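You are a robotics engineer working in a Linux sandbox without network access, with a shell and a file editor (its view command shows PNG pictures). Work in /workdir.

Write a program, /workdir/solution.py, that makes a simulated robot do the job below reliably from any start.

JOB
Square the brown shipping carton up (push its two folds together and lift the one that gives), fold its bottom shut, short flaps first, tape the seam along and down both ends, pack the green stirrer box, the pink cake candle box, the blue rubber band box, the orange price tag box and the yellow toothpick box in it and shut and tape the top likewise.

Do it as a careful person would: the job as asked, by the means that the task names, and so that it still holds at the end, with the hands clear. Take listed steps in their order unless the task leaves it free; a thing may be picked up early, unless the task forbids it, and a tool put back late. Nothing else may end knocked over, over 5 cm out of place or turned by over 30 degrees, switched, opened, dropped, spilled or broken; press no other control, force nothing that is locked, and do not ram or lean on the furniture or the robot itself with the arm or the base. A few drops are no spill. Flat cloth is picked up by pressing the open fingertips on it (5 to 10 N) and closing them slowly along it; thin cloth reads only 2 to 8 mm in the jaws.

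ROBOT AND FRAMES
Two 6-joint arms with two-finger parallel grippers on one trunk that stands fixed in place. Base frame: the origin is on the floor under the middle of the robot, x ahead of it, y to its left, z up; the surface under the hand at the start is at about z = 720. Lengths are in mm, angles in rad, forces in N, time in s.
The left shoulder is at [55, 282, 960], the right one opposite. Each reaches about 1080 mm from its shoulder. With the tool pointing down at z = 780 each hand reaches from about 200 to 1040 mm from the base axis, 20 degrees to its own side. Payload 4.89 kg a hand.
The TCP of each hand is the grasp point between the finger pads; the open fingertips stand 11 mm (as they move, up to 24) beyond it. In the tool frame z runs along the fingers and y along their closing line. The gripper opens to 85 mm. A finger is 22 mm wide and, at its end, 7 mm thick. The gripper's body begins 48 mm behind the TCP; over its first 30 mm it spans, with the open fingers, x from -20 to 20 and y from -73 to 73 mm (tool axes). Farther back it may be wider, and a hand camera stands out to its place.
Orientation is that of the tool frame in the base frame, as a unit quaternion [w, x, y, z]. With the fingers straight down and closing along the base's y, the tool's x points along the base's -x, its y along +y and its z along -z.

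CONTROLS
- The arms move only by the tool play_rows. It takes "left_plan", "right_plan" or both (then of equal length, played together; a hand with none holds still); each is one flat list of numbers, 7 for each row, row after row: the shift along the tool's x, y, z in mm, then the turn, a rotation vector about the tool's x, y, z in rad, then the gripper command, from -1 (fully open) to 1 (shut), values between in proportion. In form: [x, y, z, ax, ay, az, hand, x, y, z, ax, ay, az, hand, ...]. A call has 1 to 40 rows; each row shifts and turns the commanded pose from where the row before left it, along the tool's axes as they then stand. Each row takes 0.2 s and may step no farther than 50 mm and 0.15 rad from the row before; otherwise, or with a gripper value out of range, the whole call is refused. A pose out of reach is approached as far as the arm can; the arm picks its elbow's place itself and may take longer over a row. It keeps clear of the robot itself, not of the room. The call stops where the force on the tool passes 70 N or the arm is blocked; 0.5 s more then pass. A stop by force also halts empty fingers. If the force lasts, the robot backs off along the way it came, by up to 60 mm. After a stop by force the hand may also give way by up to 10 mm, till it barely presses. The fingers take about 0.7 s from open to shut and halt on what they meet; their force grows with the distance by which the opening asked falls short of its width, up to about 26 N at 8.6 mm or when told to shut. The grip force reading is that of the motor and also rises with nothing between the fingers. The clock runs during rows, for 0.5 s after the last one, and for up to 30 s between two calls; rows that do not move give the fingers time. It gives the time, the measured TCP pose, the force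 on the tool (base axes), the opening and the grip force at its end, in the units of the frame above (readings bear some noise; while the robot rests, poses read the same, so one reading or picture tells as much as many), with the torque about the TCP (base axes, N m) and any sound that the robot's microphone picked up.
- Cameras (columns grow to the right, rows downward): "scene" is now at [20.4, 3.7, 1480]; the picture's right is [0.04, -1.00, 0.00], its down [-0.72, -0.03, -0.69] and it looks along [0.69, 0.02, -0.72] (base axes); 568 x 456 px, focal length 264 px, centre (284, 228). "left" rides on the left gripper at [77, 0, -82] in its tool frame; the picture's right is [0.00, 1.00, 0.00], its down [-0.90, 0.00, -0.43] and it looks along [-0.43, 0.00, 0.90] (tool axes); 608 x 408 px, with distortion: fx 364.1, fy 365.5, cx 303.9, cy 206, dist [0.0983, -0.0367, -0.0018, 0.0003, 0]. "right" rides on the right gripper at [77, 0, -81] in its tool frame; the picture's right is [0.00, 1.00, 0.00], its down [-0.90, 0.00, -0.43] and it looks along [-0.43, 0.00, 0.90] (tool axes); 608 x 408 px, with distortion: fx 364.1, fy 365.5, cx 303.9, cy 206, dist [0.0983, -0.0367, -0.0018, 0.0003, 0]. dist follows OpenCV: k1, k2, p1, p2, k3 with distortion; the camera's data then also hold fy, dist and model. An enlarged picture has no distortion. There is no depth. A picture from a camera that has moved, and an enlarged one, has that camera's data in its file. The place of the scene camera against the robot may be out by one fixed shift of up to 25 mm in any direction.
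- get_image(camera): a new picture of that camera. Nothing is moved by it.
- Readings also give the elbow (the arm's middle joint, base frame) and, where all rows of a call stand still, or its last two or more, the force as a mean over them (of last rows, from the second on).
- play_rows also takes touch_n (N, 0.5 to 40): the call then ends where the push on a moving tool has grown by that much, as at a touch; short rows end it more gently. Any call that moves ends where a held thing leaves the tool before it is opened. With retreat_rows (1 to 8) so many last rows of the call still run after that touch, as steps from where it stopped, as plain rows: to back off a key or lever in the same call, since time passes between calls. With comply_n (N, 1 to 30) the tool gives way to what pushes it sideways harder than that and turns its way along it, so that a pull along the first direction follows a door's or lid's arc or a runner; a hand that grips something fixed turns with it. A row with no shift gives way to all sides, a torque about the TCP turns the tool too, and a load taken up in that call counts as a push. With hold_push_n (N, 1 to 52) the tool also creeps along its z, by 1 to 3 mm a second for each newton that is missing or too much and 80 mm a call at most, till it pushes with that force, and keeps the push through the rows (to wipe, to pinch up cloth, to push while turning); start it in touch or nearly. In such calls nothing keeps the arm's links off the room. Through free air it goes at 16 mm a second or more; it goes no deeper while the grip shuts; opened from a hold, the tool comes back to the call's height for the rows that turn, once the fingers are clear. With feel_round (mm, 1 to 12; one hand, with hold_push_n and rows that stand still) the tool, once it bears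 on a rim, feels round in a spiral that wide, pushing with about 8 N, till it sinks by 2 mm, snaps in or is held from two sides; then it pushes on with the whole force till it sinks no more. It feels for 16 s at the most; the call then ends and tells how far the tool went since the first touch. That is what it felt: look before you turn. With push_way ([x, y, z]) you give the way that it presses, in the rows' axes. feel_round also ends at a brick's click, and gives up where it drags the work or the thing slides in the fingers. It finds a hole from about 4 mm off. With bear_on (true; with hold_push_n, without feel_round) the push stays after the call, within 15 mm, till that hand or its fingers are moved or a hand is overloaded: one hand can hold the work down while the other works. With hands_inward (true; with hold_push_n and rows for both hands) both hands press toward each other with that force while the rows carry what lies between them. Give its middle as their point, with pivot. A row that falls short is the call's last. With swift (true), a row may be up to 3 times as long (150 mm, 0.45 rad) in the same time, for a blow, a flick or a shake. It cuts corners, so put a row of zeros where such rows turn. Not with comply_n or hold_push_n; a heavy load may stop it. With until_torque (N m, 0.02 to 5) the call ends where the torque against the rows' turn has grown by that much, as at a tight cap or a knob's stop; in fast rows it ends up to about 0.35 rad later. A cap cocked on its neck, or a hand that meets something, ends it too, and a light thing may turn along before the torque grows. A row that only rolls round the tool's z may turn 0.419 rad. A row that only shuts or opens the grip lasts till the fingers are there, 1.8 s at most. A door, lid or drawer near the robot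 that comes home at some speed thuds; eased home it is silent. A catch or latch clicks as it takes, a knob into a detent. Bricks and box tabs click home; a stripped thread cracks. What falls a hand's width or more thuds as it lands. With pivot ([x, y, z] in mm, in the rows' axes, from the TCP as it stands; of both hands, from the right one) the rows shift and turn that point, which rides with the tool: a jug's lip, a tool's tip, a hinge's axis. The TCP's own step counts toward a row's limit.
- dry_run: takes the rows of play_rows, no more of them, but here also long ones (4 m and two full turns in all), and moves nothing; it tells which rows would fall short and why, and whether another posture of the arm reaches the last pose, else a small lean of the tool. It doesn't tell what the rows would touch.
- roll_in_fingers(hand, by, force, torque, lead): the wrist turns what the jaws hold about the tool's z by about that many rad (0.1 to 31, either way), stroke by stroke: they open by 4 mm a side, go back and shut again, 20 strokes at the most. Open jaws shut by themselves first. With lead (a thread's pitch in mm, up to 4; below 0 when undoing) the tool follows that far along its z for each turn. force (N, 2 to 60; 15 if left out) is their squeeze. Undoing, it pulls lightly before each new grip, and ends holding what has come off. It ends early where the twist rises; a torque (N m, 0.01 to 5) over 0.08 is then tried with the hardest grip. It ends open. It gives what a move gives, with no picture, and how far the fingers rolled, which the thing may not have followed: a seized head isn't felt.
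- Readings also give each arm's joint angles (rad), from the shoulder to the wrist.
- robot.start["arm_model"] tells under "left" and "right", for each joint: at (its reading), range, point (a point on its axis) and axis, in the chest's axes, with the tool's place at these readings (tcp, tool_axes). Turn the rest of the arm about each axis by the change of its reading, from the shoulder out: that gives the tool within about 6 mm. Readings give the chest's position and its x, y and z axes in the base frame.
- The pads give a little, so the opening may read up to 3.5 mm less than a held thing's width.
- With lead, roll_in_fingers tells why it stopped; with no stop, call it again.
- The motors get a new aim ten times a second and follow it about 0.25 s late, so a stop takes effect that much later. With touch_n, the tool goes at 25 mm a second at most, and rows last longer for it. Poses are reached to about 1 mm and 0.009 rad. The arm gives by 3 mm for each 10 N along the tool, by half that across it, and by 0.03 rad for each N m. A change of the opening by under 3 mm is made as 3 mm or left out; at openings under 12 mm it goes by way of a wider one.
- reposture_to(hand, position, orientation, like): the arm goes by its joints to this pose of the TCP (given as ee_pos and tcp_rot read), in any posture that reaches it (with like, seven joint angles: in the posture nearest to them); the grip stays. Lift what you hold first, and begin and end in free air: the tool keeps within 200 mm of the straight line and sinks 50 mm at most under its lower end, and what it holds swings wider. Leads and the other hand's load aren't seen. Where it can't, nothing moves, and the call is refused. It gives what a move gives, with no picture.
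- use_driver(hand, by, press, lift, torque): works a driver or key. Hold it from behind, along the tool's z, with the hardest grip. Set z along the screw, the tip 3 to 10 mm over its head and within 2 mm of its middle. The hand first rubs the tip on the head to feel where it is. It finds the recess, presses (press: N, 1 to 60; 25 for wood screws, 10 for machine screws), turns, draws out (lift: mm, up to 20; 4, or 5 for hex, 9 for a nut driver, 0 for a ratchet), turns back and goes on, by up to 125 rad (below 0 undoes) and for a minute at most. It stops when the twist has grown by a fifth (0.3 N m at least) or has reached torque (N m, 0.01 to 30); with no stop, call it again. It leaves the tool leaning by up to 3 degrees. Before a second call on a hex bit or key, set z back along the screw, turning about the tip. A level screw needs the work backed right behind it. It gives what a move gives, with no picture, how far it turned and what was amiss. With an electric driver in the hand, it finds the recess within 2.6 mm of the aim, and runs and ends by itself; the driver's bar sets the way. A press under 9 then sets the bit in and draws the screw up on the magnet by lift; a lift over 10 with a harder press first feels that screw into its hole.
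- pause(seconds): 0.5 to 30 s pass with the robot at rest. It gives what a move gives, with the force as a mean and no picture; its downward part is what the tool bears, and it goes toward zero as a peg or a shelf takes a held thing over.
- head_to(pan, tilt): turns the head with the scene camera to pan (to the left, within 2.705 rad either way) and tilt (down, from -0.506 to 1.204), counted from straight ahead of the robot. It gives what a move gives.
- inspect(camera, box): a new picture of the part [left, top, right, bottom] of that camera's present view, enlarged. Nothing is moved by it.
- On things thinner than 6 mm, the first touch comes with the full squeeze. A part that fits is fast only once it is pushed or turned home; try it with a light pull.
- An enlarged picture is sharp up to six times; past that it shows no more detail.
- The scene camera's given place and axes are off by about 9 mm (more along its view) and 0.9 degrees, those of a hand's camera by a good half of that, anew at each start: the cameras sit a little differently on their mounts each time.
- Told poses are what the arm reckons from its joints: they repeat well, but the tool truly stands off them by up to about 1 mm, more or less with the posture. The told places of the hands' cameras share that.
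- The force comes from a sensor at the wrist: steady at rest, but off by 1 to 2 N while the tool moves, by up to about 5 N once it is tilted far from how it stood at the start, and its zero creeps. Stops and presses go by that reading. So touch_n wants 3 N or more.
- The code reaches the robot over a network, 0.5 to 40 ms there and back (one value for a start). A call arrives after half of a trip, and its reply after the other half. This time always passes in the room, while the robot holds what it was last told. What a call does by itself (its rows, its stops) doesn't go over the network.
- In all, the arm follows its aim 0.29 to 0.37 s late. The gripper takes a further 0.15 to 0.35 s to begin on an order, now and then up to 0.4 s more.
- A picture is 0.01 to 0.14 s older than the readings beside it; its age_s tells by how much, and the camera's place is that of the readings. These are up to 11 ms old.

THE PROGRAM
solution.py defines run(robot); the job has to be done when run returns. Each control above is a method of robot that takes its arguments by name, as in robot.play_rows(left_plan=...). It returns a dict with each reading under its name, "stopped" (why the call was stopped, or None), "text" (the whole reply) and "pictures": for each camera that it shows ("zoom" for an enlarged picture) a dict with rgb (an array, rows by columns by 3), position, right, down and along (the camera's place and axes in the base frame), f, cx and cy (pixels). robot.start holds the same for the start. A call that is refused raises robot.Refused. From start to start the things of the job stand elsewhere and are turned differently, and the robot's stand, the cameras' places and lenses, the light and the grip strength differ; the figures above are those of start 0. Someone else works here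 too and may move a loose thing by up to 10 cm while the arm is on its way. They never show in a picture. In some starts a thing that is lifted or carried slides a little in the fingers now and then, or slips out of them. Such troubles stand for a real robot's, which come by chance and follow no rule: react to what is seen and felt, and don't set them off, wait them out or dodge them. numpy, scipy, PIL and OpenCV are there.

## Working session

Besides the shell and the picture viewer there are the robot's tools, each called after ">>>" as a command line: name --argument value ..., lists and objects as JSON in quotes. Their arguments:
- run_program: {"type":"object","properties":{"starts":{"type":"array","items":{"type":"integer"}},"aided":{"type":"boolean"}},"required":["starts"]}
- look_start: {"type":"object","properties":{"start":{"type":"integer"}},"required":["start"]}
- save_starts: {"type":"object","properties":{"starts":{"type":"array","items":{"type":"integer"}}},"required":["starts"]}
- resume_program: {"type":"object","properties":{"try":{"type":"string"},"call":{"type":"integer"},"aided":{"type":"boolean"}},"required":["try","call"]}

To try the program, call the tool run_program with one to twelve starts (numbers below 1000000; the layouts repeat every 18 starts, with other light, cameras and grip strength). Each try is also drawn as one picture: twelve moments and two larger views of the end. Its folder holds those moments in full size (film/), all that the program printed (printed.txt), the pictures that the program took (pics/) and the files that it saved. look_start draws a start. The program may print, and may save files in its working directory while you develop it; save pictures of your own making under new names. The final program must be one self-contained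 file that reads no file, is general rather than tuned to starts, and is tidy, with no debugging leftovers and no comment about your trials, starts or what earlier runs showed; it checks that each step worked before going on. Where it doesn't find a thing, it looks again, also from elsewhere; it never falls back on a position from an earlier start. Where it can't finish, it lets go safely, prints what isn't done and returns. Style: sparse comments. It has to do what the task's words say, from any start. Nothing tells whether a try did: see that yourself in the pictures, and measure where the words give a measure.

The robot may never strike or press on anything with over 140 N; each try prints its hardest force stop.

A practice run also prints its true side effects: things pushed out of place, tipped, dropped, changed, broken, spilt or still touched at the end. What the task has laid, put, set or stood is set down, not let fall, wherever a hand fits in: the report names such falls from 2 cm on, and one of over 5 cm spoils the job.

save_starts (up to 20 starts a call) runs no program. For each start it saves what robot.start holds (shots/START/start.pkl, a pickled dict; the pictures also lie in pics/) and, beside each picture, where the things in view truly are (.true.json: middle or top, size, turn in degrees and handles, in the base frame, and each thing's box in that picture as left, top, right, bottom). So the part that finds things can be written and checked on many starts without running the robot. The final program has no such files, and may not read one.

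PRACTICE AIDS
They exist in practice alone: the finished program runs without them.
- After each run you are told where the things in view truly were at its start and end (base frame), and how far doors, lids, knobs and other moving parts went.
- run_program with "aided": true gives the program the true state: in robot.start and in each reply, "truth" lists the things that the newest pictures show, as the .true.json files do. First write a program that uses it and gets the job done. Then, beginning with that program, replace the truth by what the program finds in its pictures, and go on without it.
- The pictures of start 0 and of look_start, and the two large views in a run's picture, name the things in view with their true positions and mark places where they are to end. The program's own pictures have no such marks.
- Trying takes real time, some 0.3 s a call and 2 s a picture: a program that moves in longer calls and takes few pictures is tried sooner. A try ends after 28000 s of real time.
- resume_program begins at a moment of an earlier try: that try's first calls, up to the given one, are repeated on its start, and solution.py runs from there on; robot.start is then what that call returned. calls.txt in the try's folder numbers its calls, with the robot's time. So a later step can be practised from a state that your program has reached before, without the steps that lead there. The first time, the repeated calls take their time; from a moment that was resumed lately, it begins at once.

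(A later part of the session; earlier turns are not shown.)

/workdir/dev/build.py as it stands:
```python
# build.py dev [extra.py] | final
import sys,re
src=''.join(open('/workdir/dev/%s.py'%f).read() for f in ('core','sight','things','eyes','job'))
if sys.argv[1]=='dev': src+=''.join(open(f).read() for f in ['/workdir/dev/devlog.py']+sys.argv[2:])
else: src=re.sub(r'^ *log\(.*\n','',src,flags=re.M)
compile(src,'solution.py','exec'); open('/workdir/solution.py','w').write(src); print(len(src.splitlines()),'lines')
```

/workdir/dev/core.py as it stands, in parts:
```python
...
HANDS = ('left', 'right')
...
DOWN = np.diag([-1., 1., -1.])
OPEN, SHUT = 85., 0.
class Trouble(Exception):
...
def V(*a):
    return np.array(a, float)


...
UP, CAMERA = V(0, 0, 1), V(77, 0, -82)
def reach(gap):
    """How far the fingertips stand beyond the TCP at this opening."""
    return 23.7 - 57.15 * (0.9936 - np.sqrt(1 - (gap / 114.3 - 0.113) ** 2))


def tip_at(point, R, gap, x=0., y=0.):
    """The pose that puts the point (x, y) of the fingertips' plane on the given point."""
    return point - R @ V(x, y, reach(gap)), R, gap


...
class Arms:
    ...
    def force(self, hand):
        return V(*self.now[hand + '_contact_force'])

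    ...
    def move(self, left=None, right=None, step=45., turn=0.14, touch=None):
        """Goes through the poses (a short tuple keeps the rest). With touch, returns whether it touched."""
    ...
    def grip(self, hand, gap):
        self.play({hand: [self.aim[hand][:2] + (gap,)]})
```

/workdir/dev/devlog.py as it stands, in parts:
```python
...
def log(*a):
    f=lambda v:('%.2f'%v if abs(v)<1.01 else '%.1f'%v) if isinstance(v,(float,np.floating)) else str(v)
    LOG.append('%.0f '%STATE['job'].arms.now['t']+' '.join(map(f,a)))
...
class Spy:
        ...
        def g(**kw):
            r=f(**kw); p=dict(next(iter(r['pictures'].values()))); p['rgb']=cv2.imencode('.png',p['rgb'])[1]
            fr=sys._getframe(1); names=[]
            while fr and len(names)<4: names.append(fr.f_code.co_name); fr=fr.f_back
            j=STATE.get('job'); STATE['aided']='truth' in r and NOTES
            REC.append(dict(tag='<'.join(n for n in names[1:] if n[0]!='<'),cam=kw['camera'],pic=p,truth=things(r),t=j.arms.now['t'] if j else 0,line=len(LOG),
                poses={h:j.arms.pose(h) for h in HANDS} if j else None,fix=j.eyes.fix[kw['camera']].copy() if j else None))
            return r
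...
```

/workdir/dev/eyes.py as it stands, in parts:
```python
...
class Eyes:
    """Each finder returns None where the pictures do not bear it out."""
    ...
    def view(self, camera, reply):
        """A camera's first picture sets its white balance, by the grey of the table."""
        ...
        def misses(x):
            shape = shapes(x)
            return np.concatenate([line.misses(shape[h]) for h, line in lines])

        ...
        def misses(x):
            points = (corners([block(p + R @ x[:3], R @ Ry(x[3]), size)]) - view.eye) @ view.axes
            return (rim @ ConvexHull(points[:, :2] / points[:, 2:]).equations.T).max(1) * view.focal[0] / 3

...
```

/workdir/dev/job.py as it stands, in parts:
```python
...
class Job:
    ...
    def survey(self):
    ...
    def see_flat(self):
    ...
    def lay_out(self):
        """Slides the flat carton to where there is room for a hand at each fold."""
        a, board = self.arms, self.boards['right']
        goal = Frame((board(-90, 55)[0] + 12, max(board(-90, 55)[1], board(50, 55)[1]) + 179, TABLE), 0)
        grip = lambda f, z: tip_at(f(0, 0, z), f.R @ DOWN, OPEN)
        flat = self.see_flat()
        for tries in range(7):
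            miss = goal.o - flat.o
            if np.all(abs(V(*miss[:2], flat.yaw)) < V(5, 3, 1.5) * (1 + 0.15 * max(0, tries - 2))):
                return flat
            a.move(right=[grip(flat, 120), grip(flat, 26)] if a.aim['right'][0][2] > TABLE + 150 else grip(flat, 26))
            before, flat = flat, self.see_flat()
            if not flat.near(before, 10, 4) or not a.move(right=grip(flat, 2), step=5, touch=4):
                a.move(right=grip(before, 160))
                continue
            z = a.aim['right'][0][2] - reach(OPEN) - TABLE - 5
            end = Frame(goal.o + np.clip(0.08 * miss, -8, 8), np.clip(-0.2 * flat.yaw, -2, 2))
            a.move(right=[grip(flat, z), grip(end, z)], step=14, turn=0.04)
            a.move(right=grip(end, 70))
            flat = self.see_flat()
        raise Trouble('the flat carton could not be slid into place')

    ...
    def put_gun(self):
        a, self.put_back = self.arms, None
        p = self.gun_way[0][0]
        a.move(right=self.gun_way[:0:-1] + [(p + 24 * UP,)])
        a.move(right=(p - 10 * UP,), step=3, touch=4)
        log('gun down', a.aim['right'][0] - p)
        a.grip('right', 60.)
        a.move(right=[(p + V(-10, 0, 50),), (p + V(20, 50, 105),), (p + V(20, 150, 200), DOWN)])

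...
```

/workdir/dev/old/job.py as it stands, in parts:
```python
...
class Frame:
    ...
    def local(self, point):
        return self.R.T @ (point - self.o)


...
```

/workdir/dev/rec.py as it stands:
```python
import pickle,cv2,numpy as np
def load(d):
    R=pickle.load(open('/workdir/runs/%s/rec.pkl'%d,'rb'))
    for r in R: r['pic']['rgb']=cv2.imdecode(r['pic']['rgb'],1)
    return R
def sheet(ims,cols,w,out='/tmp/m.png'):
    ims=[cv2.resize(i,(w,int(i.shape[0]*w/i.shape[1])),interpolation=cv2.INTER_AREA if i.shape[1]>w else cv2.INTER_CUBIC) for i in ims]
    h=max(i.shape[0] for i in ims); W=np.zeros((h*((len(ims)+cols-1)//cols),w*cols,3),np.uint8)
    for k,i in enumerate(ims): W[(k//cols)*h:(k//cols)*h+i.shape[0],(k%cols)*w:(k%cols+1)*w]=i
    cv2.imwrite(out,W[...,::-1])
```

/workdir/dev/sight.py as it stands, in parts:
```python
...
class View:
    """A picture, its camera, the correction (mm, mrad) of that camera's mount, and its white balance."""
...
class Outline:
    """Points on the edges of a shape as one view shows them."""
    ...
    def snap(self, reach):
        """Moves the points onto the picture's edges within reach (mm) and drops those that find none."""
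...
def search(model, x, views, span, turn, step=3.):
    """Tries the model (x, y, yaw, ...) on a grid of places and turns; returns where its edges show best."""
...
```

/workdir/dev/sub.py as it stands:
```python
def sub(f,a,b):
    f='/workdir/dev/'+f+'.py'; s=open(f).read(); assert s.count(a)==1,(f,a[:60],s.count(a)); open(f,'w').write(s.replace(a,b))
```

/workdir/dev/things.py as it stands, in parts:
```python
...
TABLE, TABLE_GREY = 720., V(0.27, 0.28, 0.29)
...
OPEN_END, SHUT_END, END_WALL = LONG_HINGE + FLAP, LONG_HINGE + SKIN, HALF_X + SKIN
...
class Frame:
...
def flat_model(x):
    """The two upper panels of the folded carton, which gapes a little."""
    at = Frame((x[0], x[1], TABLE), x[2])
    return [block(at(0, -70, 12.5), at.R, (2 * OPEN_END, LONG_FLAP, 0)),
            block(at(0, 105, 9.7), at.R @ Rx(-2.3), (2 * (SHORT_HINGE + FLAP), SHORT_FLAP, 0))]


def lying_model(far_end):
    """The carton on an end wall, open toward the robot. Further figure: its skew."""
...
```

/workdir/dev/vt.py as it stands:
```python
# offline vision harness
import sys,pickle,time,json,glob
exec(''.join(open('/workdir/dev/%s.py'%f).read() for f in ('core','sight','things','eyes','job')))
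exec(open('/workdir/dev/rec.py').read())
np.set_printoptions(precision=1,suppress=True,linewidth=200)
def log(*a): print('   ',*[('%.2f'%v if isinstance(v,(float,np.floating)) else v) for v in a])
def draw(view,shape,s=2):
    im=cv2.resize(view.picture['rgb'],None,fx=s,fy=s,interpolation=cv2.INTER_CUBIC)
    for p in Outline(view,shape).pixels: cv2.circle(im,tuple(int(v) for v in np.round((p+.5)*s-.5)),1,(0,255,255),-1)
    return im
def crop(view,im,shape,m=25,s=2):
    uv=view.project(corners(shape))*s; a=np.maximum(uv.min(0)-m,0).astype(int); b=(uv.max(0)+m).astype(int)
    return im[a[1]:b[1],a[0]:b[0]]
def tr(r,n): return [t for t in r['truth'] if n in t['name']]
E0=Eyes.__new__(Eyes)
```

```bash
cd /workdir
cat > dev/margins.py <<'EOF'
import sys,glob,re,os
for d in sorted(glob.glob('/workdir/runs/%s_*'%sys.argv[1])):
    L=open(d+'/log.txt').read().split('\n'); g=lambda k:[l for l in L if re.match(r'\d+ '+k,l)]
    last=lambda l:float(l.split()[-1])
    s=d.split('start')[1].rjust(4)+' flat n%d min %.2f'%(len(g('flat')),min(map(last,g('flat'))))
    s+=' | carton '+' '.join('%d'%(100*last(l)) for l in g('carton'))
    s+=' | roller '+' '.join('%.2f'%last(l) for l in g('roller'))+' sag '+' '.join(re.sub(r'.*?64\((.*?)\).*',lambda m:'%.1f'%float(m.group(1)),l) for l in g('sag'))
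    s+=' | tape '+' '.join(l.split()[-1] for l in g('tape'))
    near=[last(l) for l in L if ' near [' in l and l.split()[1]!='near']
    s+=' | near '+' '.join('%d'%(100*v) for v in near if v<0.75)+' touch %d gaps %d'%(sum(' touch ' in l for l in L),sum(re.match(r'\d+ \w+ gap',l) is not None for l in L))
    print(s)
EOF
python3 dev/margins.py 037; ls runs/037_start1376/film; grep -E "packed|down|gap |touch|held" runs/037_start1376/log.txt | grep -v roll | cut -c1-170
```

```text
1095 flat n8 min 0.55 | carton 56 70 44 69 71 68 72 79 77 80 79 79 79 78 80 43 77 | roller 0.97 0.85 0.97 sag -0.2 18.0 -0.8 | tape 0.28 0.71 0.79 0.39 0.38 0.68 0.71 0.41 | near 3 touch 1 gaps 5
1183 flat n6 min 0.57 | carton 79 79 34 75 69 73 77 76 75 73 75 76 78 78 80 41 78 | roller 0.96 0.96 sag 1.5 2.3 | tape 0.33 0.72 1.01 0.35 0.27 0.71 0.92 0.33 | near  touch 0 gaps 5
1297 flat n6 min 0.55 | carton 78 69 41 74 74 66 77 73 73 73 76 73 76 75 80 45 79 | roller 0.97 0.94 sag 0.8 4.8 | tape 0.36 0.72 0.88 0.47 0.40 0.69 0.83 0.43 | near  touch 0 gaps 6
1303 flat n4 min 0.70 | carton 74 76 40 77 80 73 80 80 81 79 78 79 81 81 80 46 79 | roller 0.88 0.96 0.94 sag 14.6 1.9 1.2 | tape 0.39 0.70 0.95 0.41 0.34 0.71 0.92 0.43 | near  touch 0 gaps 5
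1307 flat n8 min 0.56 | carton 60 70 39 77 76 76 69 70 68 71 71 67 70 69 75 48 73 | roller 0.96 0.96 sag -0.1 2.7 | tape 0.37 0.72 0.93 0.41 0.35 0.70 0.89 0.39 | near  touch 0 gaps 5
1308 flat n14 min 0.53 | carton 78 76 46 80 79 75 76 72 72 70 74 72 74 76 78 45 79 | roller 0.96 0.96 sag -0.1 1.3 | tape 0.35 0.71 0.96 0.34 0.36 0.69 0.91 0.35 | near 67 touch 0 gaps 5
1310 flat n4 min 0.53 | carton 75 66 45 83 83 66 69 76 75 74 76 74 74 75 75 44 77 | roller 0.96 0.96 sag 3.1 1.8 | tape 0.27 0.72 0.91 0.41 0.31 0.70 0.87 0.47 | near  touch 0 gaps 5
1312 flat n6 min 0.57 | carton 76 72 45 79 80 77 86 84 82 82 84 81 84 83 82 45 82 | roller 0.94 0.90 sag 2.1 2.9 | tape 0.26 0.67 0.87 0.43 0.28 0.65 0.82 0.53 | near  touch 0 gaps 5
1335 flat n6 min 0.56 | carton 88 81 43 79 80 66 72 74 75 72 74 73 74 77 78 45 79 | roller 0.95 0.95 sag 3.6 1.2 | tape 0.32 0.71 0.88 0.35 0.30 0.69 0.83 0.44 | near 73 touch 0 gaps 5
1336 flat n6 min 0.55 | carton 69 66 41 76 75 78 68 75 75 73 72 75 75 74 77 48 79 | roller 0.93 0.93 sag -0.1 0.9 | tape 0.38 0.71 0.89 0.42 0.35 0.69 0.81 0.39 | near  touch 0 gaps 5
1359 flat n4 min 0.57 | carton 48 77 38 77 77 79 74 70 70 72 76 75 78 76 76 38 75 | roller 0.95 0.96 sag -0.3 1.2 | tape 0.29 0.70 0.93 0.39 0.37 0.69 0.89 0.41 | near  touch 0 gaps 5
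1376 flat n10 min 0.53 | carton 79 64 41 75 72 74 80 66 68 69 70 68 71 65 74 44 78 | roller 0.67 0.96 0.97 sag 16.3 1.9 0.6 | tape 0.25 0.70 0.86 0.39 0.37 0.69 0.82 0.39 | near  touch 0 gaps 5
00_0s.png
01_23s.png
02_58s.png
03_89s.png
04_119s.png
05_154s.png
06_219s.png
07_274s.png
08_343s.png
09_427s.png
10_596s.png
11_676s.png
203 gun down [-0.6  0.2 21.9]
298 gun down [ 0.3 -0.1 -0.5]
355 green gap 44.0 [661.  172.7 747. ] 85.3
361 held [-0.  -0.  19.8 -0. ] [-1.9  0.2 -0.1 -0.4] 0.19 1.00
368 green down 1.8 [-1.9  0.  19.7 -0.4] 7 [ 0.6 -0.5  0.8]
376 green packed [ 49.1  -0.7 -33.5] {1: 757.0, -1: 727.0} 
385 pink gap 49.2 [746.1 169.  745. ] -88.6
392 held [ 0. -0. 17.  0.] [-0.9  0.1  0.2 -0.4] 0.18 1.00
399 pink down 0.00 [-0.9  0.  17.2 -0.4] 7 [ 0.2 -0.4  0.1]
408 pink packed [-47.1  -1.3 -35.2] {1: 757.0, -1: 753.0} 
419 blue gap 51.2 [ 818.9 -345.9  749. ] 84.1
425 held [-0.  -0.  20.6 -0. ] [-1.2 -1.7  0.3  0.9] 0.13 1.00
432 blue down 0.00 [-1.2 -0.  20.9  0.9] 7 [ 0.6  0.1 -0.6]
440 blue packed [46.4 -1.2  1.4] {1: 791.0, -1: 753.0} 
465 orange gap 39.2 [826.3 217.6 747. ] -66.8
472 held [-0.   0.  19.4 -0. ] [-2.4  0.1  1.5 -0.9] 0.15 1.00
479 orange down 0.00 [-2.4  0.  20.9 -0.9] 7 [-0.4  0.1 -0.1]
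488 orange packed [-48.3  -1.7  -5.7] {1: 791.0, -1: 781.0} 
498 yellow gap 41.2 [ 727.3 -349.3  747.1] 89.5
504 held [-0.   0.  20.2  0. ] [-0.7 -1.8  0.6  0.8] 0.18 1.00
510 yellow down 0.00 [-0.7 -0.  20.8  0.8] 7 [ 1.3 -0.7 -0.2]
518 yellow packed [-46.8  -0.9  23.6] {1: 791.0, -1: 811.0} 
671 gun down [1.5 0.5 1.6]
```

```bash
cd /workdir; for s in 1308 1376 1095; do grep -E "survey|flat" runs/037_start$s/log.txt | cut -c1-100; done; cat > /tmp/t9.py <<'EOF'
exec(open('/workdir/dev/vt.py').read())
import re
def recview(R,r):
    E=Eyes.__new__(Eyes); E.gain={}; E.fix={c:np.zeros(6) for c in('scene',)+HANDS}
    E.view(r['cam'],{'pictures':{0:[q for q in R if q['cam']==r['cam']][0]['pic']}})
    return View(r['pic'],r['fix'],E.gain[r['cam']])
if __name__=='__main__':
  ims=[]
  for s in (1359,1095,1307):
    R=load('037_start%d'%s); L=open('/workdir/runs/037_start%d/log.txt'%s).read().split('\n')
    r=[r for r in R if 'square_up' in r['tag'] and 'carton' in r['tag']][0]; print(L[r['line']])
    x=V(*re.search(r'\[(.*?)\]',L[r['line']]).group(1).split()); v=recview(R,r)
    ims.append(draw(v,lying_model(OPEN_END)(x),1))
  sheet(ims,3,520)
EOF
python3 /tmp/t9.py
```

```text
17 survey 646.0 -58.5 (array([ 882.7, -485.7,  749. ]), np.float64(12.728684862157223))
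17 flat [814.4 -59.3  17.7] 0.61
25 flat [814.1 -59.5  17.6] 0.53
31 flat [726.6 -81.7   4.3] 0.57
33 flat [726.5 -81.6   4.2] 0.59
38 flat [725.4 -82.2   4.1] 0.60
40 flat [725.4 -82.3   4. ] 0.59
45 flat [724.5 -82.1   3.3] 0.57
46 flat [724.4 -82.1   3.3] 0.59
51 flat [723.5 -82.1   2.8] 0.57
53 flat [723.4 -82.1   2.8] 0.58
58 flat [723.4 -82.1   2.4] 0.57
59 flat [723.4 -82.2   2.4] 0.58
64 flat [723.2 -82.    2.2] 0.60
68 flat [723.4 -82.1   2.2] 0.66
15 survey 598.0 -103.1 (array([ 791.7, -515.9,  749. ]), np.float64(5.6741954476277385))
15 flat [ 800.2 -115.4   -9.1] 0.71
23 flat [ 800.2 -115.6   -9.2] 0.58
30 flat [ 700.7 -110.9    2.7] 0.54
32 flat [ 700.7 -111.     2.7] 0.55
36 flat [ 700.4 -111.7    2.2] 0.54
38 flat [ 700.6 -111.6    2.2] 0.53
42 flat [ 700.3 -112.5    1.8] 0.55
44 flat [ 700.3 -112.5    1.8] 0.54
48 flat [ 700.  -112.8    1.6] 0.55
52 flat [ 700.3 -112.7    1.7] 0.67
15 survey 546.0 -118.0 (array([ 758.7, -571.9,  749. ]), np.float64(8.508788829388408))
15 flat [ 755.5 -166.7   -5.7] 0.63
24 flat [ 755.2 -166.6   -5.7] 0.61
31 flat [ 632.1 -162.     2.5] 0.56
33 flat [ 632.2 -162.     2.5] 0.55
38 flat [ 631.  -162.1    1.9] 0.59
39 flat [ 631.1 -162.1    1.9] 0.57
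44 flat [ 630.3 -162.     1.6] 0.59
48 flat [ 630.5 -162.1    1.7] 0.64
76 carton [712.8 -46.7   2.3   2. ] 0.48
92 carton [ 632.2 -136.2    0.6    2.1] 0.57
90 carton [703.6 -36.8  -0.8   2.2] 0.60
```

View /tmp/m.png

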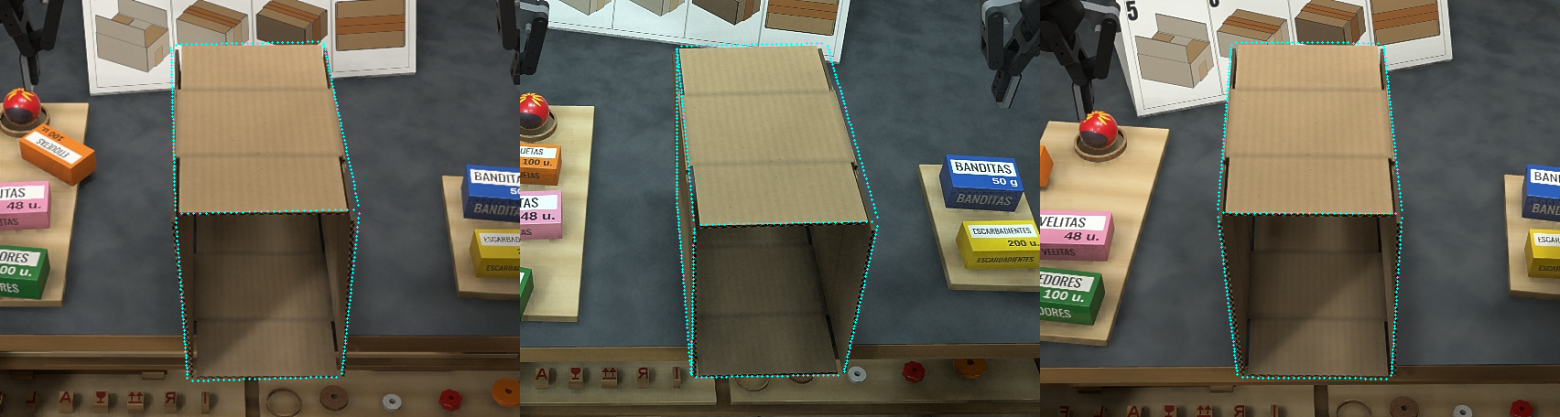

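```bash
cd /workdir; cat > /tmp/t10.py <<'EOF'
import glob,re,numpy as np
np.set_printoptions(precision=2,suppress=True,linewidth=200)
A=[]
for d in sorted(glob.glob('/workdir/runs/03[2347]_*')):
    try: L=open(d+'/log.txt').read().split('\n')
    except: continue
    F=[np.array(re.search(r'\[(.*?)\]',l).group(1).split(),float) for l in L if re.match(r'\d+ flat \[',l)]
    if len(F)<4: continue
    a,b,g=F[1],F[2],F[-1]
    end=np.clip(-0.2*a[2],-2,2)
    A.append([*(b-a)[:2],a[2],end-a[2],b[2],*(b-g)[:2],len(F)//2,g[2]])
    print(d[-12:],np.array(A[-1]))
A=np.array(A); X=np.c_[A[:,3],A[:,0],A[:,1],np.ones(len(A))]; y=A[:,4]-A[:,2]
k=np.linalg.lstsq(X,y,rcond=None)[0]; print(k*[1,100,100,1],np.std(y-X@k))
EOF
python3 /tmp/t10.py
```

```text
032_start130 [-130.    10.    -3.5    4.2   -0.4   -0.2   -0.1    2.    -0.3]
032_start149 [-117.6   -18.9     1.7    -2.04    2.9     2.7     0.9     5.      1.7 ]
032_start187 [-112.8     1.1    -0.4     0.48    2.      4.9     0.8     3.      1.2 ]
032_start321 [-120.8     4.3    -5.6     6.72   -1.      2.3     0.1     3.     -0.5 ]
032_start340 [-140.8   -23.6     0.9    -1.08    2.      4.4     0.9     3.      0.8 ]
032_start359 [-87.3  -7.1   6.   -7.2  -0.2  -0.2   0.    2.   -0.2]
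032_start360 [-84.8   -3.8   -5.6    6.72  -2.4    6.     2.2    3.    -1.1 ]
032_start379 [-70.3   -3.3   -2.2    2.64  -1.2   -0.4    0.     2.    -1.2 ]
032_start399 [-143.2    -7.4    -1.9     2.28    1.7     2.2     0.3     3.      0.8 ]
032_start423 [-69.9 -19.9   7.5  -9.    0.2  -0.3   0.    2.    0.2]
032_start443 [-77.    4.8  -0.    0.   -1.1  -0.3   0.1   2.   -1.1]
033_start456 [-65.5   -6.6   -6.4    7.68   1.    -0.3    0.     2.     1.  ]
033_start476 [-98.4    2.7   -9.1   10.92   2.1    1.2    0.8    4.     1.7 ]
033_start496 [-99.2  -19.5   -9.1   10.92  -1.8    2.7    2.6    3.    -0.8 ]
033_start516 [-87.1 -23.6  17.5 -19.5   2.5   2.9  -0.4   4.    1.6]
033_start535 [-60.9  -37.6   -9.4   11.28  -2.1   -1.8    1.7    4.    -1.3 ]
033_start542 [-160.8    -8.3    -0.1     0.12   -0.1    -0.2     0.2     2.     -0.1 ]
033_start565 [-111.7    -0.4    -0.1     0.12    2.9     3.7     1.1     4.      1.5 ]
033_start590 [-114.4   -11.5    -3.2     3.84    0.7    -0.1     0.      2.      0.7 ]
033_start599 [-119.7  -17.6    1.5   -1.8    1.4   -0.2    0.     2.     1.4]
033_start628 [-142.9   -22.      0.9    -1.08    1.7     3.6     0.8     3.      0.5 ]
033_start641 [-76.4    3.7    0.1   -0.12  -0.1   -0.3    0.     2.    -0.1 ]
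033_start649 [-77.7   -3.2   -1.1    1.32  -0.2   -0.3    0.     2.    -0.2 ]
034_start666 [-0.3  -0.2  -5.7   6.84 -5.8  91.9   4.5   5.    1.3 ]
034_start696 [ -0.6   1.2  17.7 -19.7  17.5  90.6  23.2   5.    1.3]
034_start703 [ 0.9   0.   -1.2   1.44 -1.6  77.6   3.3   4.    0.4 ]
034_start736 [ -0.4    1.     0.9   -1.08   0.6  147.1   23.6    5.     0.3 ]
37_start1095 [-123.1     4.6    -5.7     6.84    2.5     1.6     0.1     4.      1.7 ]
37_start1183 [-57.   -36.7   -9.3   11.16   0.5    0.9    0.9    3.     0.3 ]
37_start1297 [-77.7   -4.3   -1.1    1.32   1.8    3.7    0.     3.     0.5 ]
37_start1303 [-110.9   -0.9   -0.     0.     0.5   -0.1    0.     2.     0.4]
37_start1307 [-77.8    4.3    0.2   -0.24  -1.6    0.8   -0.5    4.    -1.1 ]
37_start1308 [-87.5 -22.2  17.6 -19.6   4.3   3.2   0.4   7.    2.2]
37_start1310 [-118.    -11.4    -3.2     3.84    1.5    -0.1     0.1     2.      1.5 ]
37_start1312 [-138.1  -25.2    1.    -1.2    1.5    8.1    0.6    3.     0.1]
37_start1335 [-138.     -7.6    -1.7     2.04   -0.7     6.9     0.9     3.     -0.1 ]
37_start1336 [-127.4    10.7    -3.4     4.08    1.4     4.3     0.8     3.      0.7 ]
37_start1359 [-69.5  -17.9    7.2   -8.64   1.    -0.3    0.2    2.     1.  ]
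37_start1376 [-99.5    4.7   -9.2   11.04   2.7    0.4    1.8    5.     1.7 ]
[ 0.62 -0.43  3.06  0.82] 2.626609544665396
```

```bash
cd /workdir; python3 - <<'EOF'
exec(open('/workdir/dev/sub.py').read())
sub('job','''(1 + 0.15 * max(0, tries - 2))''','''(1 + 0.25 * max(0, tries - 2))''')
sub('job','''            end = Frame(goal.o + np.clip(0.08 * miss, -8, 8), np.clip(-0.2 * flat.yaw, -2, 2))
            a.move(right=[grip(flat, z), grip(end, z)], step=14, turn=0.04)
''','''            end = Frame(goal.o + np.clip(0.08 * miss, -8, 8), np.clip(-0.2 * flat.yaw, -2, 2))
            # It turns only while it slides, so a small correction goes by a detour.
            detour = [grip(Frame(goal.o + V(18, 10, 0), end.yaw), z)] if np.linalg.norm(miss) < 20 else []
            a.move(right=[grip(flat, z), *detour, grip(end, z)], step=14, turn=0.04)
''')
sub('job','''        a.move(right=(p - 10 * UP,), step=3, touch=4)
        log('gun down', a.aim['right'][0] - p)
''','''        for _ in range(3):  # a gun that hangs nose down touches early and swings level
            a.move(right=(p - 10 * UP,), step=3, touch=4)
            log('gun down', a.aim['right'][0] - p, a.force('right'))
            if a.aim['right'][0][2] < p[2] + 5:
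                break
''')
EOF
cat > dev/x4.py <<'EOF'

def MAIN(robot):
    job=Job(robot); job.survey(); job.lay_out()
    a=job.arms; grip = lambda f, z: tip_at(f(0, 0, z), f.R @ DOWN, OPEN)
    for turn in (5,-5):
        flat=job.see_flat(); a.move(right=grip(flat,26)); a.move(right=grip(flat,2),step=5,touch=4)
        z = a.aim['right'][0][2] - reach(OPEN) - TABLE - 5
        end=Frame(flat.o+V(0,9,0),turn)
        a.move(right=[grip(flat,z),grip(Frame(flat.o+V(20,14,0),turn),z),grip(end,z)],step=14,turn=0.04); a.move(right=grip(end,70))
        log('perturbed'); job.lay_out()
EOF
python3 dev/build.py dev dev/x4.py
```

```text
1528 lines
```

>>> run_program --starts '[1308,1376,1095,149]'

```text
start 1308: the program ran to its end; ended at 74 s after 77 calls; force stops 0; side effects: none; picture: runs/038_start1308/film.png
truly, at the start (base frame, mm): green stirrer box middle [708.0, 220.0, 747.0], turned 69.0 degrees; brown shipping carton inside top [752.0, -5.0, 793.0], turned -72.0 degrees; pink cake candle box middle [810.0, 222.0, 745.0], turned -86.0 degrees; blue rubber band box middle [845.0, -316.0, 749.0], turned -91.0 degrees; orange price tag box middle [898.0, 199.0, 746.0], turned 126.0 degrees; yellow toothpick box middle [755.0, -320.0, 747.0], turned -85.0 degrees; short goods board middle [803.0, -318.0, 726.0], turned -88.0 degrees; brown shipping carton right bottom flap middle [769.0, -184.0, 724.0], turned to -0.0 degrees (shut 90.0, open 0.0); red tape gun middle [884.0, -485.0, 749.0], turned 14.0 degrees; brown shipping carton back bottom flap middle [755.0, -151.0, 731.0], turned to 0.0 degrees (shut 90.0, open 0.0); lid right corner tab middle [337.0, 638.0, 645.0], turned to -0.0 degrees (shut 85.0, open 0.0); brown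 shipping carton right wall middle [848.0, -159.0, 724.0], turned to 2.0 degrees (shut 90.0, open 0.0); lid right corner tab middle [338.0, 636.0, 639.0], turned to -0.0 degrees (shut 85.0, open 0.0); lid right corner tab middle [335.0, 638.0, 634.0], turned to -0.0 degrees (shut 85.0, open 0.0); lid front flap middle [481.0, 642.0, 644.0], turned to 16.5 degrees (shut 74.0, open 0.0); lid right corner tab middle [333.0, 637.0, 631.0], turned to -0.0 degrees (shut 85.0, open 0.0)
truly, at the end (base frame, mm): brown shipping carton middle [725.0, -10.0, 722.0], turned -90.0 degrees; green stirrer box middle [708.0, 220.0, 747.0], turned 69.0 degrees; brown shipping carton inside top [681.0, -10.0, 793.0], turned -90.0 degrees; pink cake candle box middle [810.0, 222.0, 745.0], turned -86.0 degrees; blue rubber band box middle [845.0, -316.0, 749.0], turned -91.0 degrees; orange price tag box middle [898.0, 199.0, 746.0], turned 126.0 degrees; yellow toothpick box middle [755.0, -320.0, 747.0], turned -85.0 degrees; brown shipping carton back wall middle [724.0, -150.0, 731.0], turned to 178.0 degrees (shut 90.0, open 0.0); brown shipping carton back bottom flap middle [638.0, -149.0, 731.0], turned to 0.0 degrees (shut 90.0, open 0.0); brown shipping carton left wall middle [725.0, 25.0, 728.0], turned to 2.0 degrees (shut 90.0, open 0.0); brown shipping carton back top flap middle [811.0, -150.0, 731.0], turned to 0.0 degrees (shut 90.0, open 0.0); brown shipping carton front bottom flap middle [639.0, -9.0, 722.0], turned to 0.1 degrees (shut 90.0, open 0.0); brown shipping carton front top flap middle [812.0, -10.0, 722.0], turned to 0.1 degrees (shut 90.0, open 0.0); brown shipping carton right bottom flap middle [642.0, -184.0, 724.0], turned to -0.0 degrees (shut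 90.0, open 0.0); brown shipping carton left bottom flap middle [643.0, 26.0, 728.0], turned to 0.0 degrees (shut 90.0, open 0.0); brown shipping carton left top flap middle [808.0, 25.0, 728.0], turned to 0.0 degrees (shut 90.0, open 0.0)
truly, parts that move: brown shipping carton right bottom flap turns from 90 (shut) to 0 (open) degrees: -0 at the start, -0 to -0 on the way, -0 at the end; brown shipping carton back bottom flap turns from 90 (shut) to 0 (open) degrees: 0 at the start, 0 to 0 on the way, 0 at the end; lid right corner tab turns from 85 (shut) to 0 (open) degrees: -0 at the start, -0 to -0 on the way, -0 at the end; brown shipping carton right wall turns from 90 (shut) to 0 (open) degrees: 2 at the start, 2 to 2 on the way, 2 at the end; lid right corner tab turns from 85 (shut) to 0 (open) degrees: -0 at the start, -0 to -0 on the way, -0 at the end; lid right corner tab turns from 85 (shut) to 0 (open) degrees: -0 at the start, -0 to -0 on the way, -0 at the end; lid front flap turns from 74 (shut) to 0 (open) degrees: 16.5 at the start, 16.5 to 16.5 on the way, 16.5 at the end; lid right corner tab turns from 85 (shut) to 0 (open) degrees: -0 at the start, -0 to -0 on the way, -0 at the end

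start 1376: the program ran to its end; ended at 72 s after 78 calls; force stops 0; side effects: none; picture: runs/038_start1376/film.png
truly, at the start (base frame, mm): brown shipping carton middle [812.0, -48.0, 722.0], turned -99.0 degrees; green stirrer box middle [661.0, 172.0, 747.0], turned -95.0 degrees; brown shipping carton inside top [768.0, -40.0, 793.0], turned -99.0 degrees; pink cake candle box middle [745.0, 168.0, 745.0], turned -89.0 degrees; blue rubber band box middle [816.0, -357.0, 749.0], turned -97.0 degrees; orange price tag box middle [826.0, 216.0, 746.0], turned 113.0 degrees; yellow toothpick box middle [726.0, -352.0, 747.0], turned -91.0 degrees; short goods board middle [774.0, -355.0, 726.0], turned -94.0 degrees; red tape gun middle [794.0, -518.0, 749.0], turned 7.0 degrees; brown shipping carton right bottom flap middle [703.0, -207.0, 724.0], turned to -0.0 degrees (shut 90.0, open 0.0); brown shipping carton back bottom flap middle [704.0, -172.0, 731.0], turned to 0.0 degrees (shut 90.0, open 0.0); brown shipping carton right wall middle [784.0, -221.0, 724.0], turned to 2.0 degrees (shut 90.0, open 0.0); brown shipping carton back wall middle [789.0, -186.0, 731.0], turned to 178.0 degrees (shut 90.0, open 0.0); brown shipping carton left bottom flap middle [736.0, 0.0, 728.0], turned to 0.0 degrees (shut 90.0, open 0.0); long goods board middle [785.0, 166.0, 730.0], turned -93.0 degrees; brown shipping carton right top flap middle [865.0, -233.0, 724.0], turned to -0.0 degrees (shut 90.0, open 0.0)
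truly, at the end (base frame, mm): brown shipping carton middle [702.0, -44.0, 722.0], turned -90.0 degrees; green stirrer box middle [661.0, 172.0, 747.0], turned -95.0 degrees; brown shipping carton inside top [658.0, -44.0, 793.0], turned -90.0 degrees; pink cake candle box middle [745.0, 168.0, 745.0], turned -89.0 degrees; blue rubber band box middle [816.0, -357.0, 749.0], turned -97.0 degrees; orange price tag box middle [826.0, 216.0, 746.0], turned 113.0 degrees; yellow toothpick box middle [726.0, -352.0, 747.0], turned -91.0 degrees; brown shipping carton back wall middle [702.0, -184.0, 731.0], turned to 178.0 degrees (shut 90.0, open 0.0); brown shipping carton left wall middle [702.0, -9.0, 728.0], turned to 2.0 degrees (shut 90.0, open 0.0); brown shipping carton back bottom flap middle [616.0, -184.0, 731.0], turned to 0.0 degrees (shut 90.0, open 0.0); brown shipping carton back top flap middle [789.0, -184.0, 731.0], turned to 0.0 degrees (shut 90.0, open 0.0); brown shipping carton front bottom flap middle [616.0, -44.0, 722.0], turned to 0.1 degrees (shut 90.0, open 0.0); brown shipping carton front top flap middle [789.0, -44.0, 722.0], turned to 0.1 degrees (shut 90.0, open 0.0); brown shipping carton left bottom flap middle [620.0, -9.0, 728.0], turned to 0.0 degrees (shut 90.0, open 0.0); brown shipping carton right bottom flap middle [620.0, -219.0, 724.0], turned to -0.0 degrees (shut 90.0, open 0.0); brown shipping carton left top flap middle [785.0, -9.0, 728.0], turned to 0.0 degrees (shut 90.0, open 0.0)
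truly, parts that move: brown shipping carton right bottom flap turns from 90 (shut) to 0 (open) degrees: -0 at the start, -0 to -0 on the way, -0 at the end; brown shipping carton back bottom flap turns from 90 (shut) to 0 (open) degrees: 0 at the start, 0 to 0 on the way, 0 at the end; brown shipping carton right wall turns from 90 (shut) to 0 (open) degrees: 2 at the start, 2 to 2 on the way, 2 at the end; brown shipping carton back wall turns from 90 (shut) to 0 (open) degrees: 178 at the start, 178 to 178 on the way, 178 at the end; brown shipping carton left bottom flap turns from 90 (shut) to 0 (open) degrees: 0 at the start, 0 to 0 on the way, 0 at the end; brown shipping carton right top flap turns from 90 (shut) to 0 (open) degrees: -0 at the start, -0 to -0 on the way, 0 at the end; brown shipping carton front bottom flap turns from 90 (shut) to 0 (open) degrees: 0 at the start, 0 to 0.1 on the way, 0.1 at the end; brown shipping carton left wall turns from 90 (shut) to 0 (open) degrees: 2 at the start, 2 to 2 on the way, 2 at the end

start 1095: the program ran to its end; ended at 60 s after 61 calls; force stops 0; side effects: none; picture: runs/038_start1095/film.png
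truly, at the start (base frame, mm): brown shipping carton middle [762.0, -97.0, 722.0], turned -96.0 degrees; green stirrer box middle [609.0, 152.0, 747.0], turned -104.0 degrees; brown shipping carton inside top [718.0, -93.0, 793.0], turned -96.0 degrees; pink cake candle box middle [707.0, 113.0, 745.0], turned -88.0 degrees; blue rubber band box middle [745.0, -402.0, 749.0], turned -95.0 degrees; orange price tag box middle [789.0, 110.0, 746.0], turned -95.0 degrees; yellow toothpick box middle [655.0, -398.0, 747.0], turned -89.0 degrees; short goods board middle [703.0, -401.0, 726.0], turned -92.0 degrees; brown shipping carton right bottom flap middle [663.0, -263.0, 724.0], turned to -0.0 degrees (shut 90.0, open 0.0); brown shipping carton back bottom flap middle [662.0, -228.0, 731.0], turned to 0.0 degrees (shut 90.0, open 0.0); brown shipping carton right wall middle [745.0, -272.0, 724.0], turned to 2.0 degrees (shut 90.0, open 0.0); brown shipping carton back wall middle [748.0, -237.0, 731.0], turned to 178.0 degrees (shut 90.0, open 0.0); brown shipping carton right top flap middle [827.0, -280.0, 724.0], turned to -0.0 degrees (shut 90.0, open 0.0); brown shipping carton back top flap middle [834.0, -245.0, 731.0], turned to 0.0 degrees (shut 90.0, open 0.0); red tape gun middle [760.0, -573.0, 749.0], turned 10.0 degrees; long goods board middle [747.0, 112.0, 730.0], turned -92.0 degrees
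truly, at the end (base frame, mm): brown shipping carton middle [630.0, -93.0, 722.0], turned -90.0 degrees; green stirrer box middle [609.0, 152.0, 747.0], turned -104.0 degrees; brown shipping carton inside top [586.0, -92.0, 793.0], turned -90.0 degrees; pink cake candle box middle [707.0, 113.0, 745.0], turned -88.0 degrees; blue rubber band box middle [745.0, -402.0, 749.0], turned -95.0 degrees; orange price tag box middle [789.0, 110.0, 746.0], turned -95.0 degrees; yellow toothpick box middle [655.0, -398.0, 747.0], turned -89.0 degrees; brown shipping carton back wall middle [630.0, -232.0, 731.0], turned to 178.0 degrees (shut 90.0, open 0.0); brown shipping carton left wall middle [630.0, -57.0, 728.0], turned to 2.0 degrees (shut 90.0, open 0.0); brown shipping carton back bottom flap middle [544.0, -232.0, 731.0], turned to 0.0 degrees (shut 90.0, open 0.0); brown shipping carton back top flap middle [716.0, -233.0, 731.0], turned to 0.0 degrees (shut 90.0, open 0.0); brown shipping carton front bottom flap middle [544.0, -92.0, 722.0], turned to 0.1 degrees (shut 90.0, open 0.0); brown shipping carton front top flap middle [717.0, -93.0, 722.0], turned to 0.1 degrees (shut 90.0, open 0.0); brown shipping carton right bottom flap middle [547.0, -267.0, 724.0], turned to -0.0 degrees (shut 90.0, open 0.0); brown shipping carton left bottom flap middle [548.0, -57.0, 728.0], turned to 0.0 degrees (shut 90.0, open 0.0); brown shipping carton left top flap middle [713.0, -58.0, 728.0], turned to 0.0 degrees (shut 90.0, open 0.0)
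truly, parts that move: brown shipping carton right bottom flap turns from 90 (shut) to 0 (open) degrees: -0 at the start, -0 to -0 on the way, -0 at the end; brown shipping carton back bottom flap turns from 90 (shut) to 0 (open) degrees: 0 at the start, 0 to 0 on the way, 0 at the end; brown shipping carton right wall turns from 90 (shut) to 0 (open) degrees: 2 at the start, 2 to 2 on the way, 2 at the end; brown shipping carton back wall turns from 90 (shut) to 0 (open) degrees: 178 at the start, 178 to 178 on the way, 178 at the end; brown shipping carton right top flap turns from 90 (shut) to 0 (open) degrees: -0 at the start, -0 to -0 on the way, -0 at the end; brown shipping carton back top flap turns from 90 (shut) to 0 (open) degrees: 0 at the start, 0 to 0 on the way, 0 at the end; brown shipping carton left bottom flap turns from 90 (shut) to 0 (open) degrees: 0 at the start, 0 to 0 on the way, 0 at the end; brown shipping carton left wall turns from 90 (shut) to 0 (open) degrees: 2 at the start, 2 to 2 on the way, 2 at the end

start 149: the program ran to its end; ended at 66 s after 69 calls; force stops 0; side effects: none; picture: runs/038_start149/film.png
truly, at the start (base frame, mm): brown shipping carton middle [754.0, 24.0, 722.0], turned -88.0 degrees; green stirrer box middle [675.0, 222.0, 747.0], turned -92.0 degrees; brown shipping carton inside top [710.0, 22.0, 793.0], turned -88.0 degrees; pink cake candle box middle [760.0, 222.0, 745.0], turned -86.0 degrees; blue rubber band box middle [753.0, -305.0, 749.0], turned -96.0 degrees; orange price tag box middle [842.0, 222.0, 746.0], turned -93.0 degrees; yellow toothpick box middle [663.0, -301.0, 747.0], turned -90.0 degrees; short goods board middle [711.0, -303.0, 726.0], turned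 -93.0 degrees; red tape gun middle [810.0, -473.0, 749.0], turned 10.0 degrees; brown shipping carton right bottom flap middle [677.0, -154.0, 724.0], turned to -0.0 degrees (shut 90.0, open 0.0); brown shipping carton right wall middle [760.0, -151.0, 724.0], turned to 2.0 degrees (shut 90.0, open 0.0); brown shipping carton back bottom flap middle [672.0, -119.0, 731.0], turned to 0.0 degrees (shut 90.0, open 0.0); brown shipping carton back wall middle [759.0, -116.0, 731.0], turned to 178.0 degrees (shut 90.0, open 0.0); brown shipping carton right top flap middle [842.0, -148.0, 724.0], turned to -0.0 degrees (shut 90.0, open 0.0); brown shipping carton back top flap middle [845.0, -113.0, 731.0], turned to 0.0 degrees (shut 90.0, open 0.0); brown shipping carton left bottom flap middle [671.0, 56.0, 728.0], turned to 0.0 degrees (shut 90.0, open 0.0)
truly, at the end (base frame, mm): brown shipping carton middle [638.0, 5.0, 722.0], turned -90.0 degrees; green stirrer box middle [675.0, 222.0, 747.0], turned -92.0 degrees; brown shipping carton inside top [593.0, 4.0, 793.0], turned -90.0 degrees; pink cake candle box middle [760.0, 222.0, 745.0], turned -86.0 degrees; blue rubber band box middle [753.0, -305.0, 749.0], turned -96.0 degrees; orange price tag box middle [842.0, 222.0, 746.0], turned -93.0 degrees; yellow toothpick box middle [663.0, -301.0, 747.0], turned -90.0 degrees; brown shipping carton back wall middle [639.0, -135.0, 731.0], turned to 178.0 degrees (shut 90.0, open 0.0); brown shipping carton left wall middle [638.0, 40.0, 728.0], turned to 2.0 degrees (shut 90.0, open 0.0); brown shipping carton back bottom flap middle [552.0, -136.0, 731.0], turned to 0.0 degrees (shut 90.0, open 0.0); brown shipping carton back top flap middle [725.0, -135.0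, 731.0], turned to 0.0 degrees (shut 90.0, open 0.0); brown shipping carton front bottom flap middle [551.0, 4.0, 722.0], turned to 0.1 degrees (shut 90.0, open 0.0); brown shipping carton front top flap middle [724.0, 5.0, 722.0], turned to 0.1 degrees (shut 90.0, open 0.0); brown shipping carton right bottom flap middle [557.0, -171.0, 724.0], turned to -0.0 degrees (shut 90.0, open 0.0); brown shipping carton left bottom flap middle [555.0, 39.0, 728.0], turned to 0.0 degrees (shut 90.0, open 0.0); brown shipping carton left top flap middle [720.0, 40.0, 728.0], turned to 0.0 degrees (shut 90.0, open 0.0)
truly, parts that move: brown shipping carton right bottom flap turns from 90 (shut) to 0 (open) degrees: -0 at the start, -0 to -0 on the way, -0 at the end; brown shipping carton right wall turns from 90 (shut) to 0 (open) degrees: 2 at the start, 2 to 2 on the way, 2 at the end; brown shipping carton back bottom flap turns from 90 (shut) to 0 (open) degrees: 0 at the start, 0 to 0 on the way, 0 at the end; brown shipping carton back wall turns from 90 (shut) to 0 (open) degrees: 178 at the start, 178 to 178 on the way, 178 at the end; brown shipping carton right top flap turns from 90 (shut) to 0 (open) degrees: -0 at the start, -0 to -0 on the way, -0 at the end; brown shipping carton back top flap turns from 90 (shut) to 0 (open) degrees: 0 at the start, 0 to 0 on the way, 0 at the end; brown shipping carton left bottom flap turns from 90 (shut) to 0 (open) degrees: 0 at the start, 0 to 0 on the way, 0 at the end; brown shipping carton left wall turns from 90 (shut) to 0 (open) degrees: 2 at the start, 2 to 2 on the way, 2 at the end
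```

```bash
cd /workdir; for s in 1308 1376 1095 149; do echo "== $s"; grep -E "flat|pert|Trace" runs/038_start$s/log.txt | cut -c1-100 | sed 's/ flat//' | tr '\n' ';'; echo; done
```

```text
== 1308
17 [814.3 -59.1  17.7] 0.61;25 [814.  -59.3  17.6] 0.55;32 [725.5 -81.1   4. ] 0.57;34 [725.5 -81.1   4. ] 0.60;39 [723.7 -80.8   0.5] 0.57;39 [723.7 -80.9   0.5] 0.56;46 perturbed;46 [725.9 -72.7   4.9] 0.57;47 [725.9 -72.8   4.9] 0.60;53 [723.6 -79.4   0. ] 0.55;54 [723.6 -79.4   0. ] 0.61;59 [724.9 -80.8   0.1] 0.55;59 [724.9 -80.8   0.1] 0.57;66 perturbed;66 [726.7 -72.   -4.3] 0.63;68 [726.6 -72.   -4.4] 0.55;73 [722.8 -80.6  -0.3] 0.58;
== 1376
15 [ 800.4 -115.5   -9.2] 0.72;24 [ 800.3 -115.6   -9.2] 0.54;31 [ 698.1 -113.4   -0.5] 0.54;31 [ 698.  -113.3   -0.5] 0.54;38 perturbed;38 [ 699.8 -103.8    4.3] 0.52;40 [ 699.7 -103.7    4.3] 0.55;45 [ 699.7 -110.8    0.5] 0.56;46 [ 699.6 -110.8    0.5] 0.55;52 [ 701.  -111.8    0.7] 0.55;52 [ 701.  -111.7    0.7] 0.52;58 perturbed;58 [ 702.  -103.8   -3.7] 0.57;60 [ 701.9 -103.8   -3.7] 0.54;65 [ 699.8 -111.4   -0.2] 0.54;67 [ 699.9 -111.2   -0.2] 0.57;72 [ 701.5 -113.1    0. ] 0.57;
== 1095
17 [ 755.5 -166.7   -5.7] 0.66;26 [ 755.2 -166.6   -5.7] 0.62;32 [ 624.2 -161.6    0.8] 0.61;32 [ 624.2 -161.6    0.8] 0.59;39 perturbed;39 [ 624.2 -152.2    4.8] 0.54;41 [ 624.2 -152.4    4.7] 0.54;46 [ 630.9 -161.9   -0.8] 0.59;46 [ 630.9 -161.9   -0.8] 0.58;53 perturbed;53 [ 631.7 -151.7   -4.4] 0.57;54 [ 631.6 -151.9   -4.5] 0.56;59 [ 629.4 -162.7   -0. ] 0.58;
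== 149
15 [756.5 -45.6   1.8] 0.53;24 [756.2 -45.5   1.8] 0.47;31 [640.4 -64.2   1.9] 0.47;33 [640.2 -64.3   1.9] 0.43;38 [637.5 -64.   -0.7] 0.46;38 [637.6 -64.   -0.7] 0.46;45 perturbed;45 [639.3 -55.2   4.3] 0.49;46 [639.1 -55.    4.3] 0.45;52 [637.3 -64.8  -0.6] 0.47;52 [637.3 -64.8  -0.6] 0.47;58 perturbed;58 [638.9 -54.9  -4.6] 0.47;60 [638.8 -54.9  -4.6] 0.45;66 [637.5 -64.8   0.3] 0.48;
```

```bash
cd /workdir; python3 - <<'EOF'
exec(open('/workdir/dev/sub.py').read())
s=open('/workdir/dev/job.py').read()
a=s.index("            end = Frame(goal.o + np.clip(0.08 * miss"); b=s.index("            flat = self.see_flat()\n        raise Trouble('the flat carton could not be slid")
s=s[:a]+'''            way, yaw = [flat], np.clip(-0.2 * flat.yaw, -2, 2)
            if np.linalg.norm(miss) < 20:  # it turns only while it slides, hence a detour
                way.append(Frame(goal.o + V(18, 10, 0), yaw))
            way.append(Frame(goal.o + np.clip(0.08 * (goal.o - way[-1].o), -8, 8), yaw))
            a.move(right=[grip(f, z) for f in way], step=14, turn=0.04)
            a.move(right=grip(way[-1], 70))
'''+s[b:]
open('/workdir/dev/job.py','w').write(s)
EOF
cat >> dev/vt.py <<'EOF'
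import re
def recview(R,r):
    E=Eyes.__new__(Eyes); E.gain={}; E.fix={c:np.zeros(6) for c in('scene',)+HANDS}
    E.view(r['cam'],{'pictures':{0:[q for q in R if q['cam']==r['cam']][0]['pic']}})
    return View(r['pic'],r['fix'],E.gain[r['cam']])
def logged(d,r): return V(*re.search(r'\[(.*?)\]',open('/workdir/runs/%s/log.txt'%d).read().split('\n')[r['line']]).group(1).split())
EOF
cat > /tmp/t11.py <<'EOF'
exec(open('/workdir/dev/vt.py').read())
ims=[]
for d,k in (('038_start149',7),('038_start1376',7)):
    R=load(d); r=[r for r in R if r['tag'].startswith('scene<flat')][3]; x=logged(d,r); v=recview(R,r)
    l=Outline(v,flat_model(x)).snap(3); m=l.misses(flat_model(x))/l.scale
    for b in (0,1):
        for ax in (0,1):
            for s in (1,-1):
                w=(l.block==b)&(l.local[:,ax]==s); print(d,b,'xy'[ax],s,w.sum(),np.percentile(m[w],[20,50,80]) if w.any() else '')
    ims.append(draw(v,flat_model(x),1))
sheet(ims,2,568)
EOF
python3 /tmp/t11.py
```

```text
Traceback (most recent call last):
  File "/tmp/t11.py", line 4, in <module>
    R=load(d); r=[r for r in R if r['tag'].startswith('scene<flat')][3]; x=logged(d,r); v=recview(R,r)
                 ~~~~~~~~~~~~~~~~~~~~~~~~~~~~~~~~~~~~~~~~~~~~~~~~~~~^^^
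IndexError: list index out of range
```

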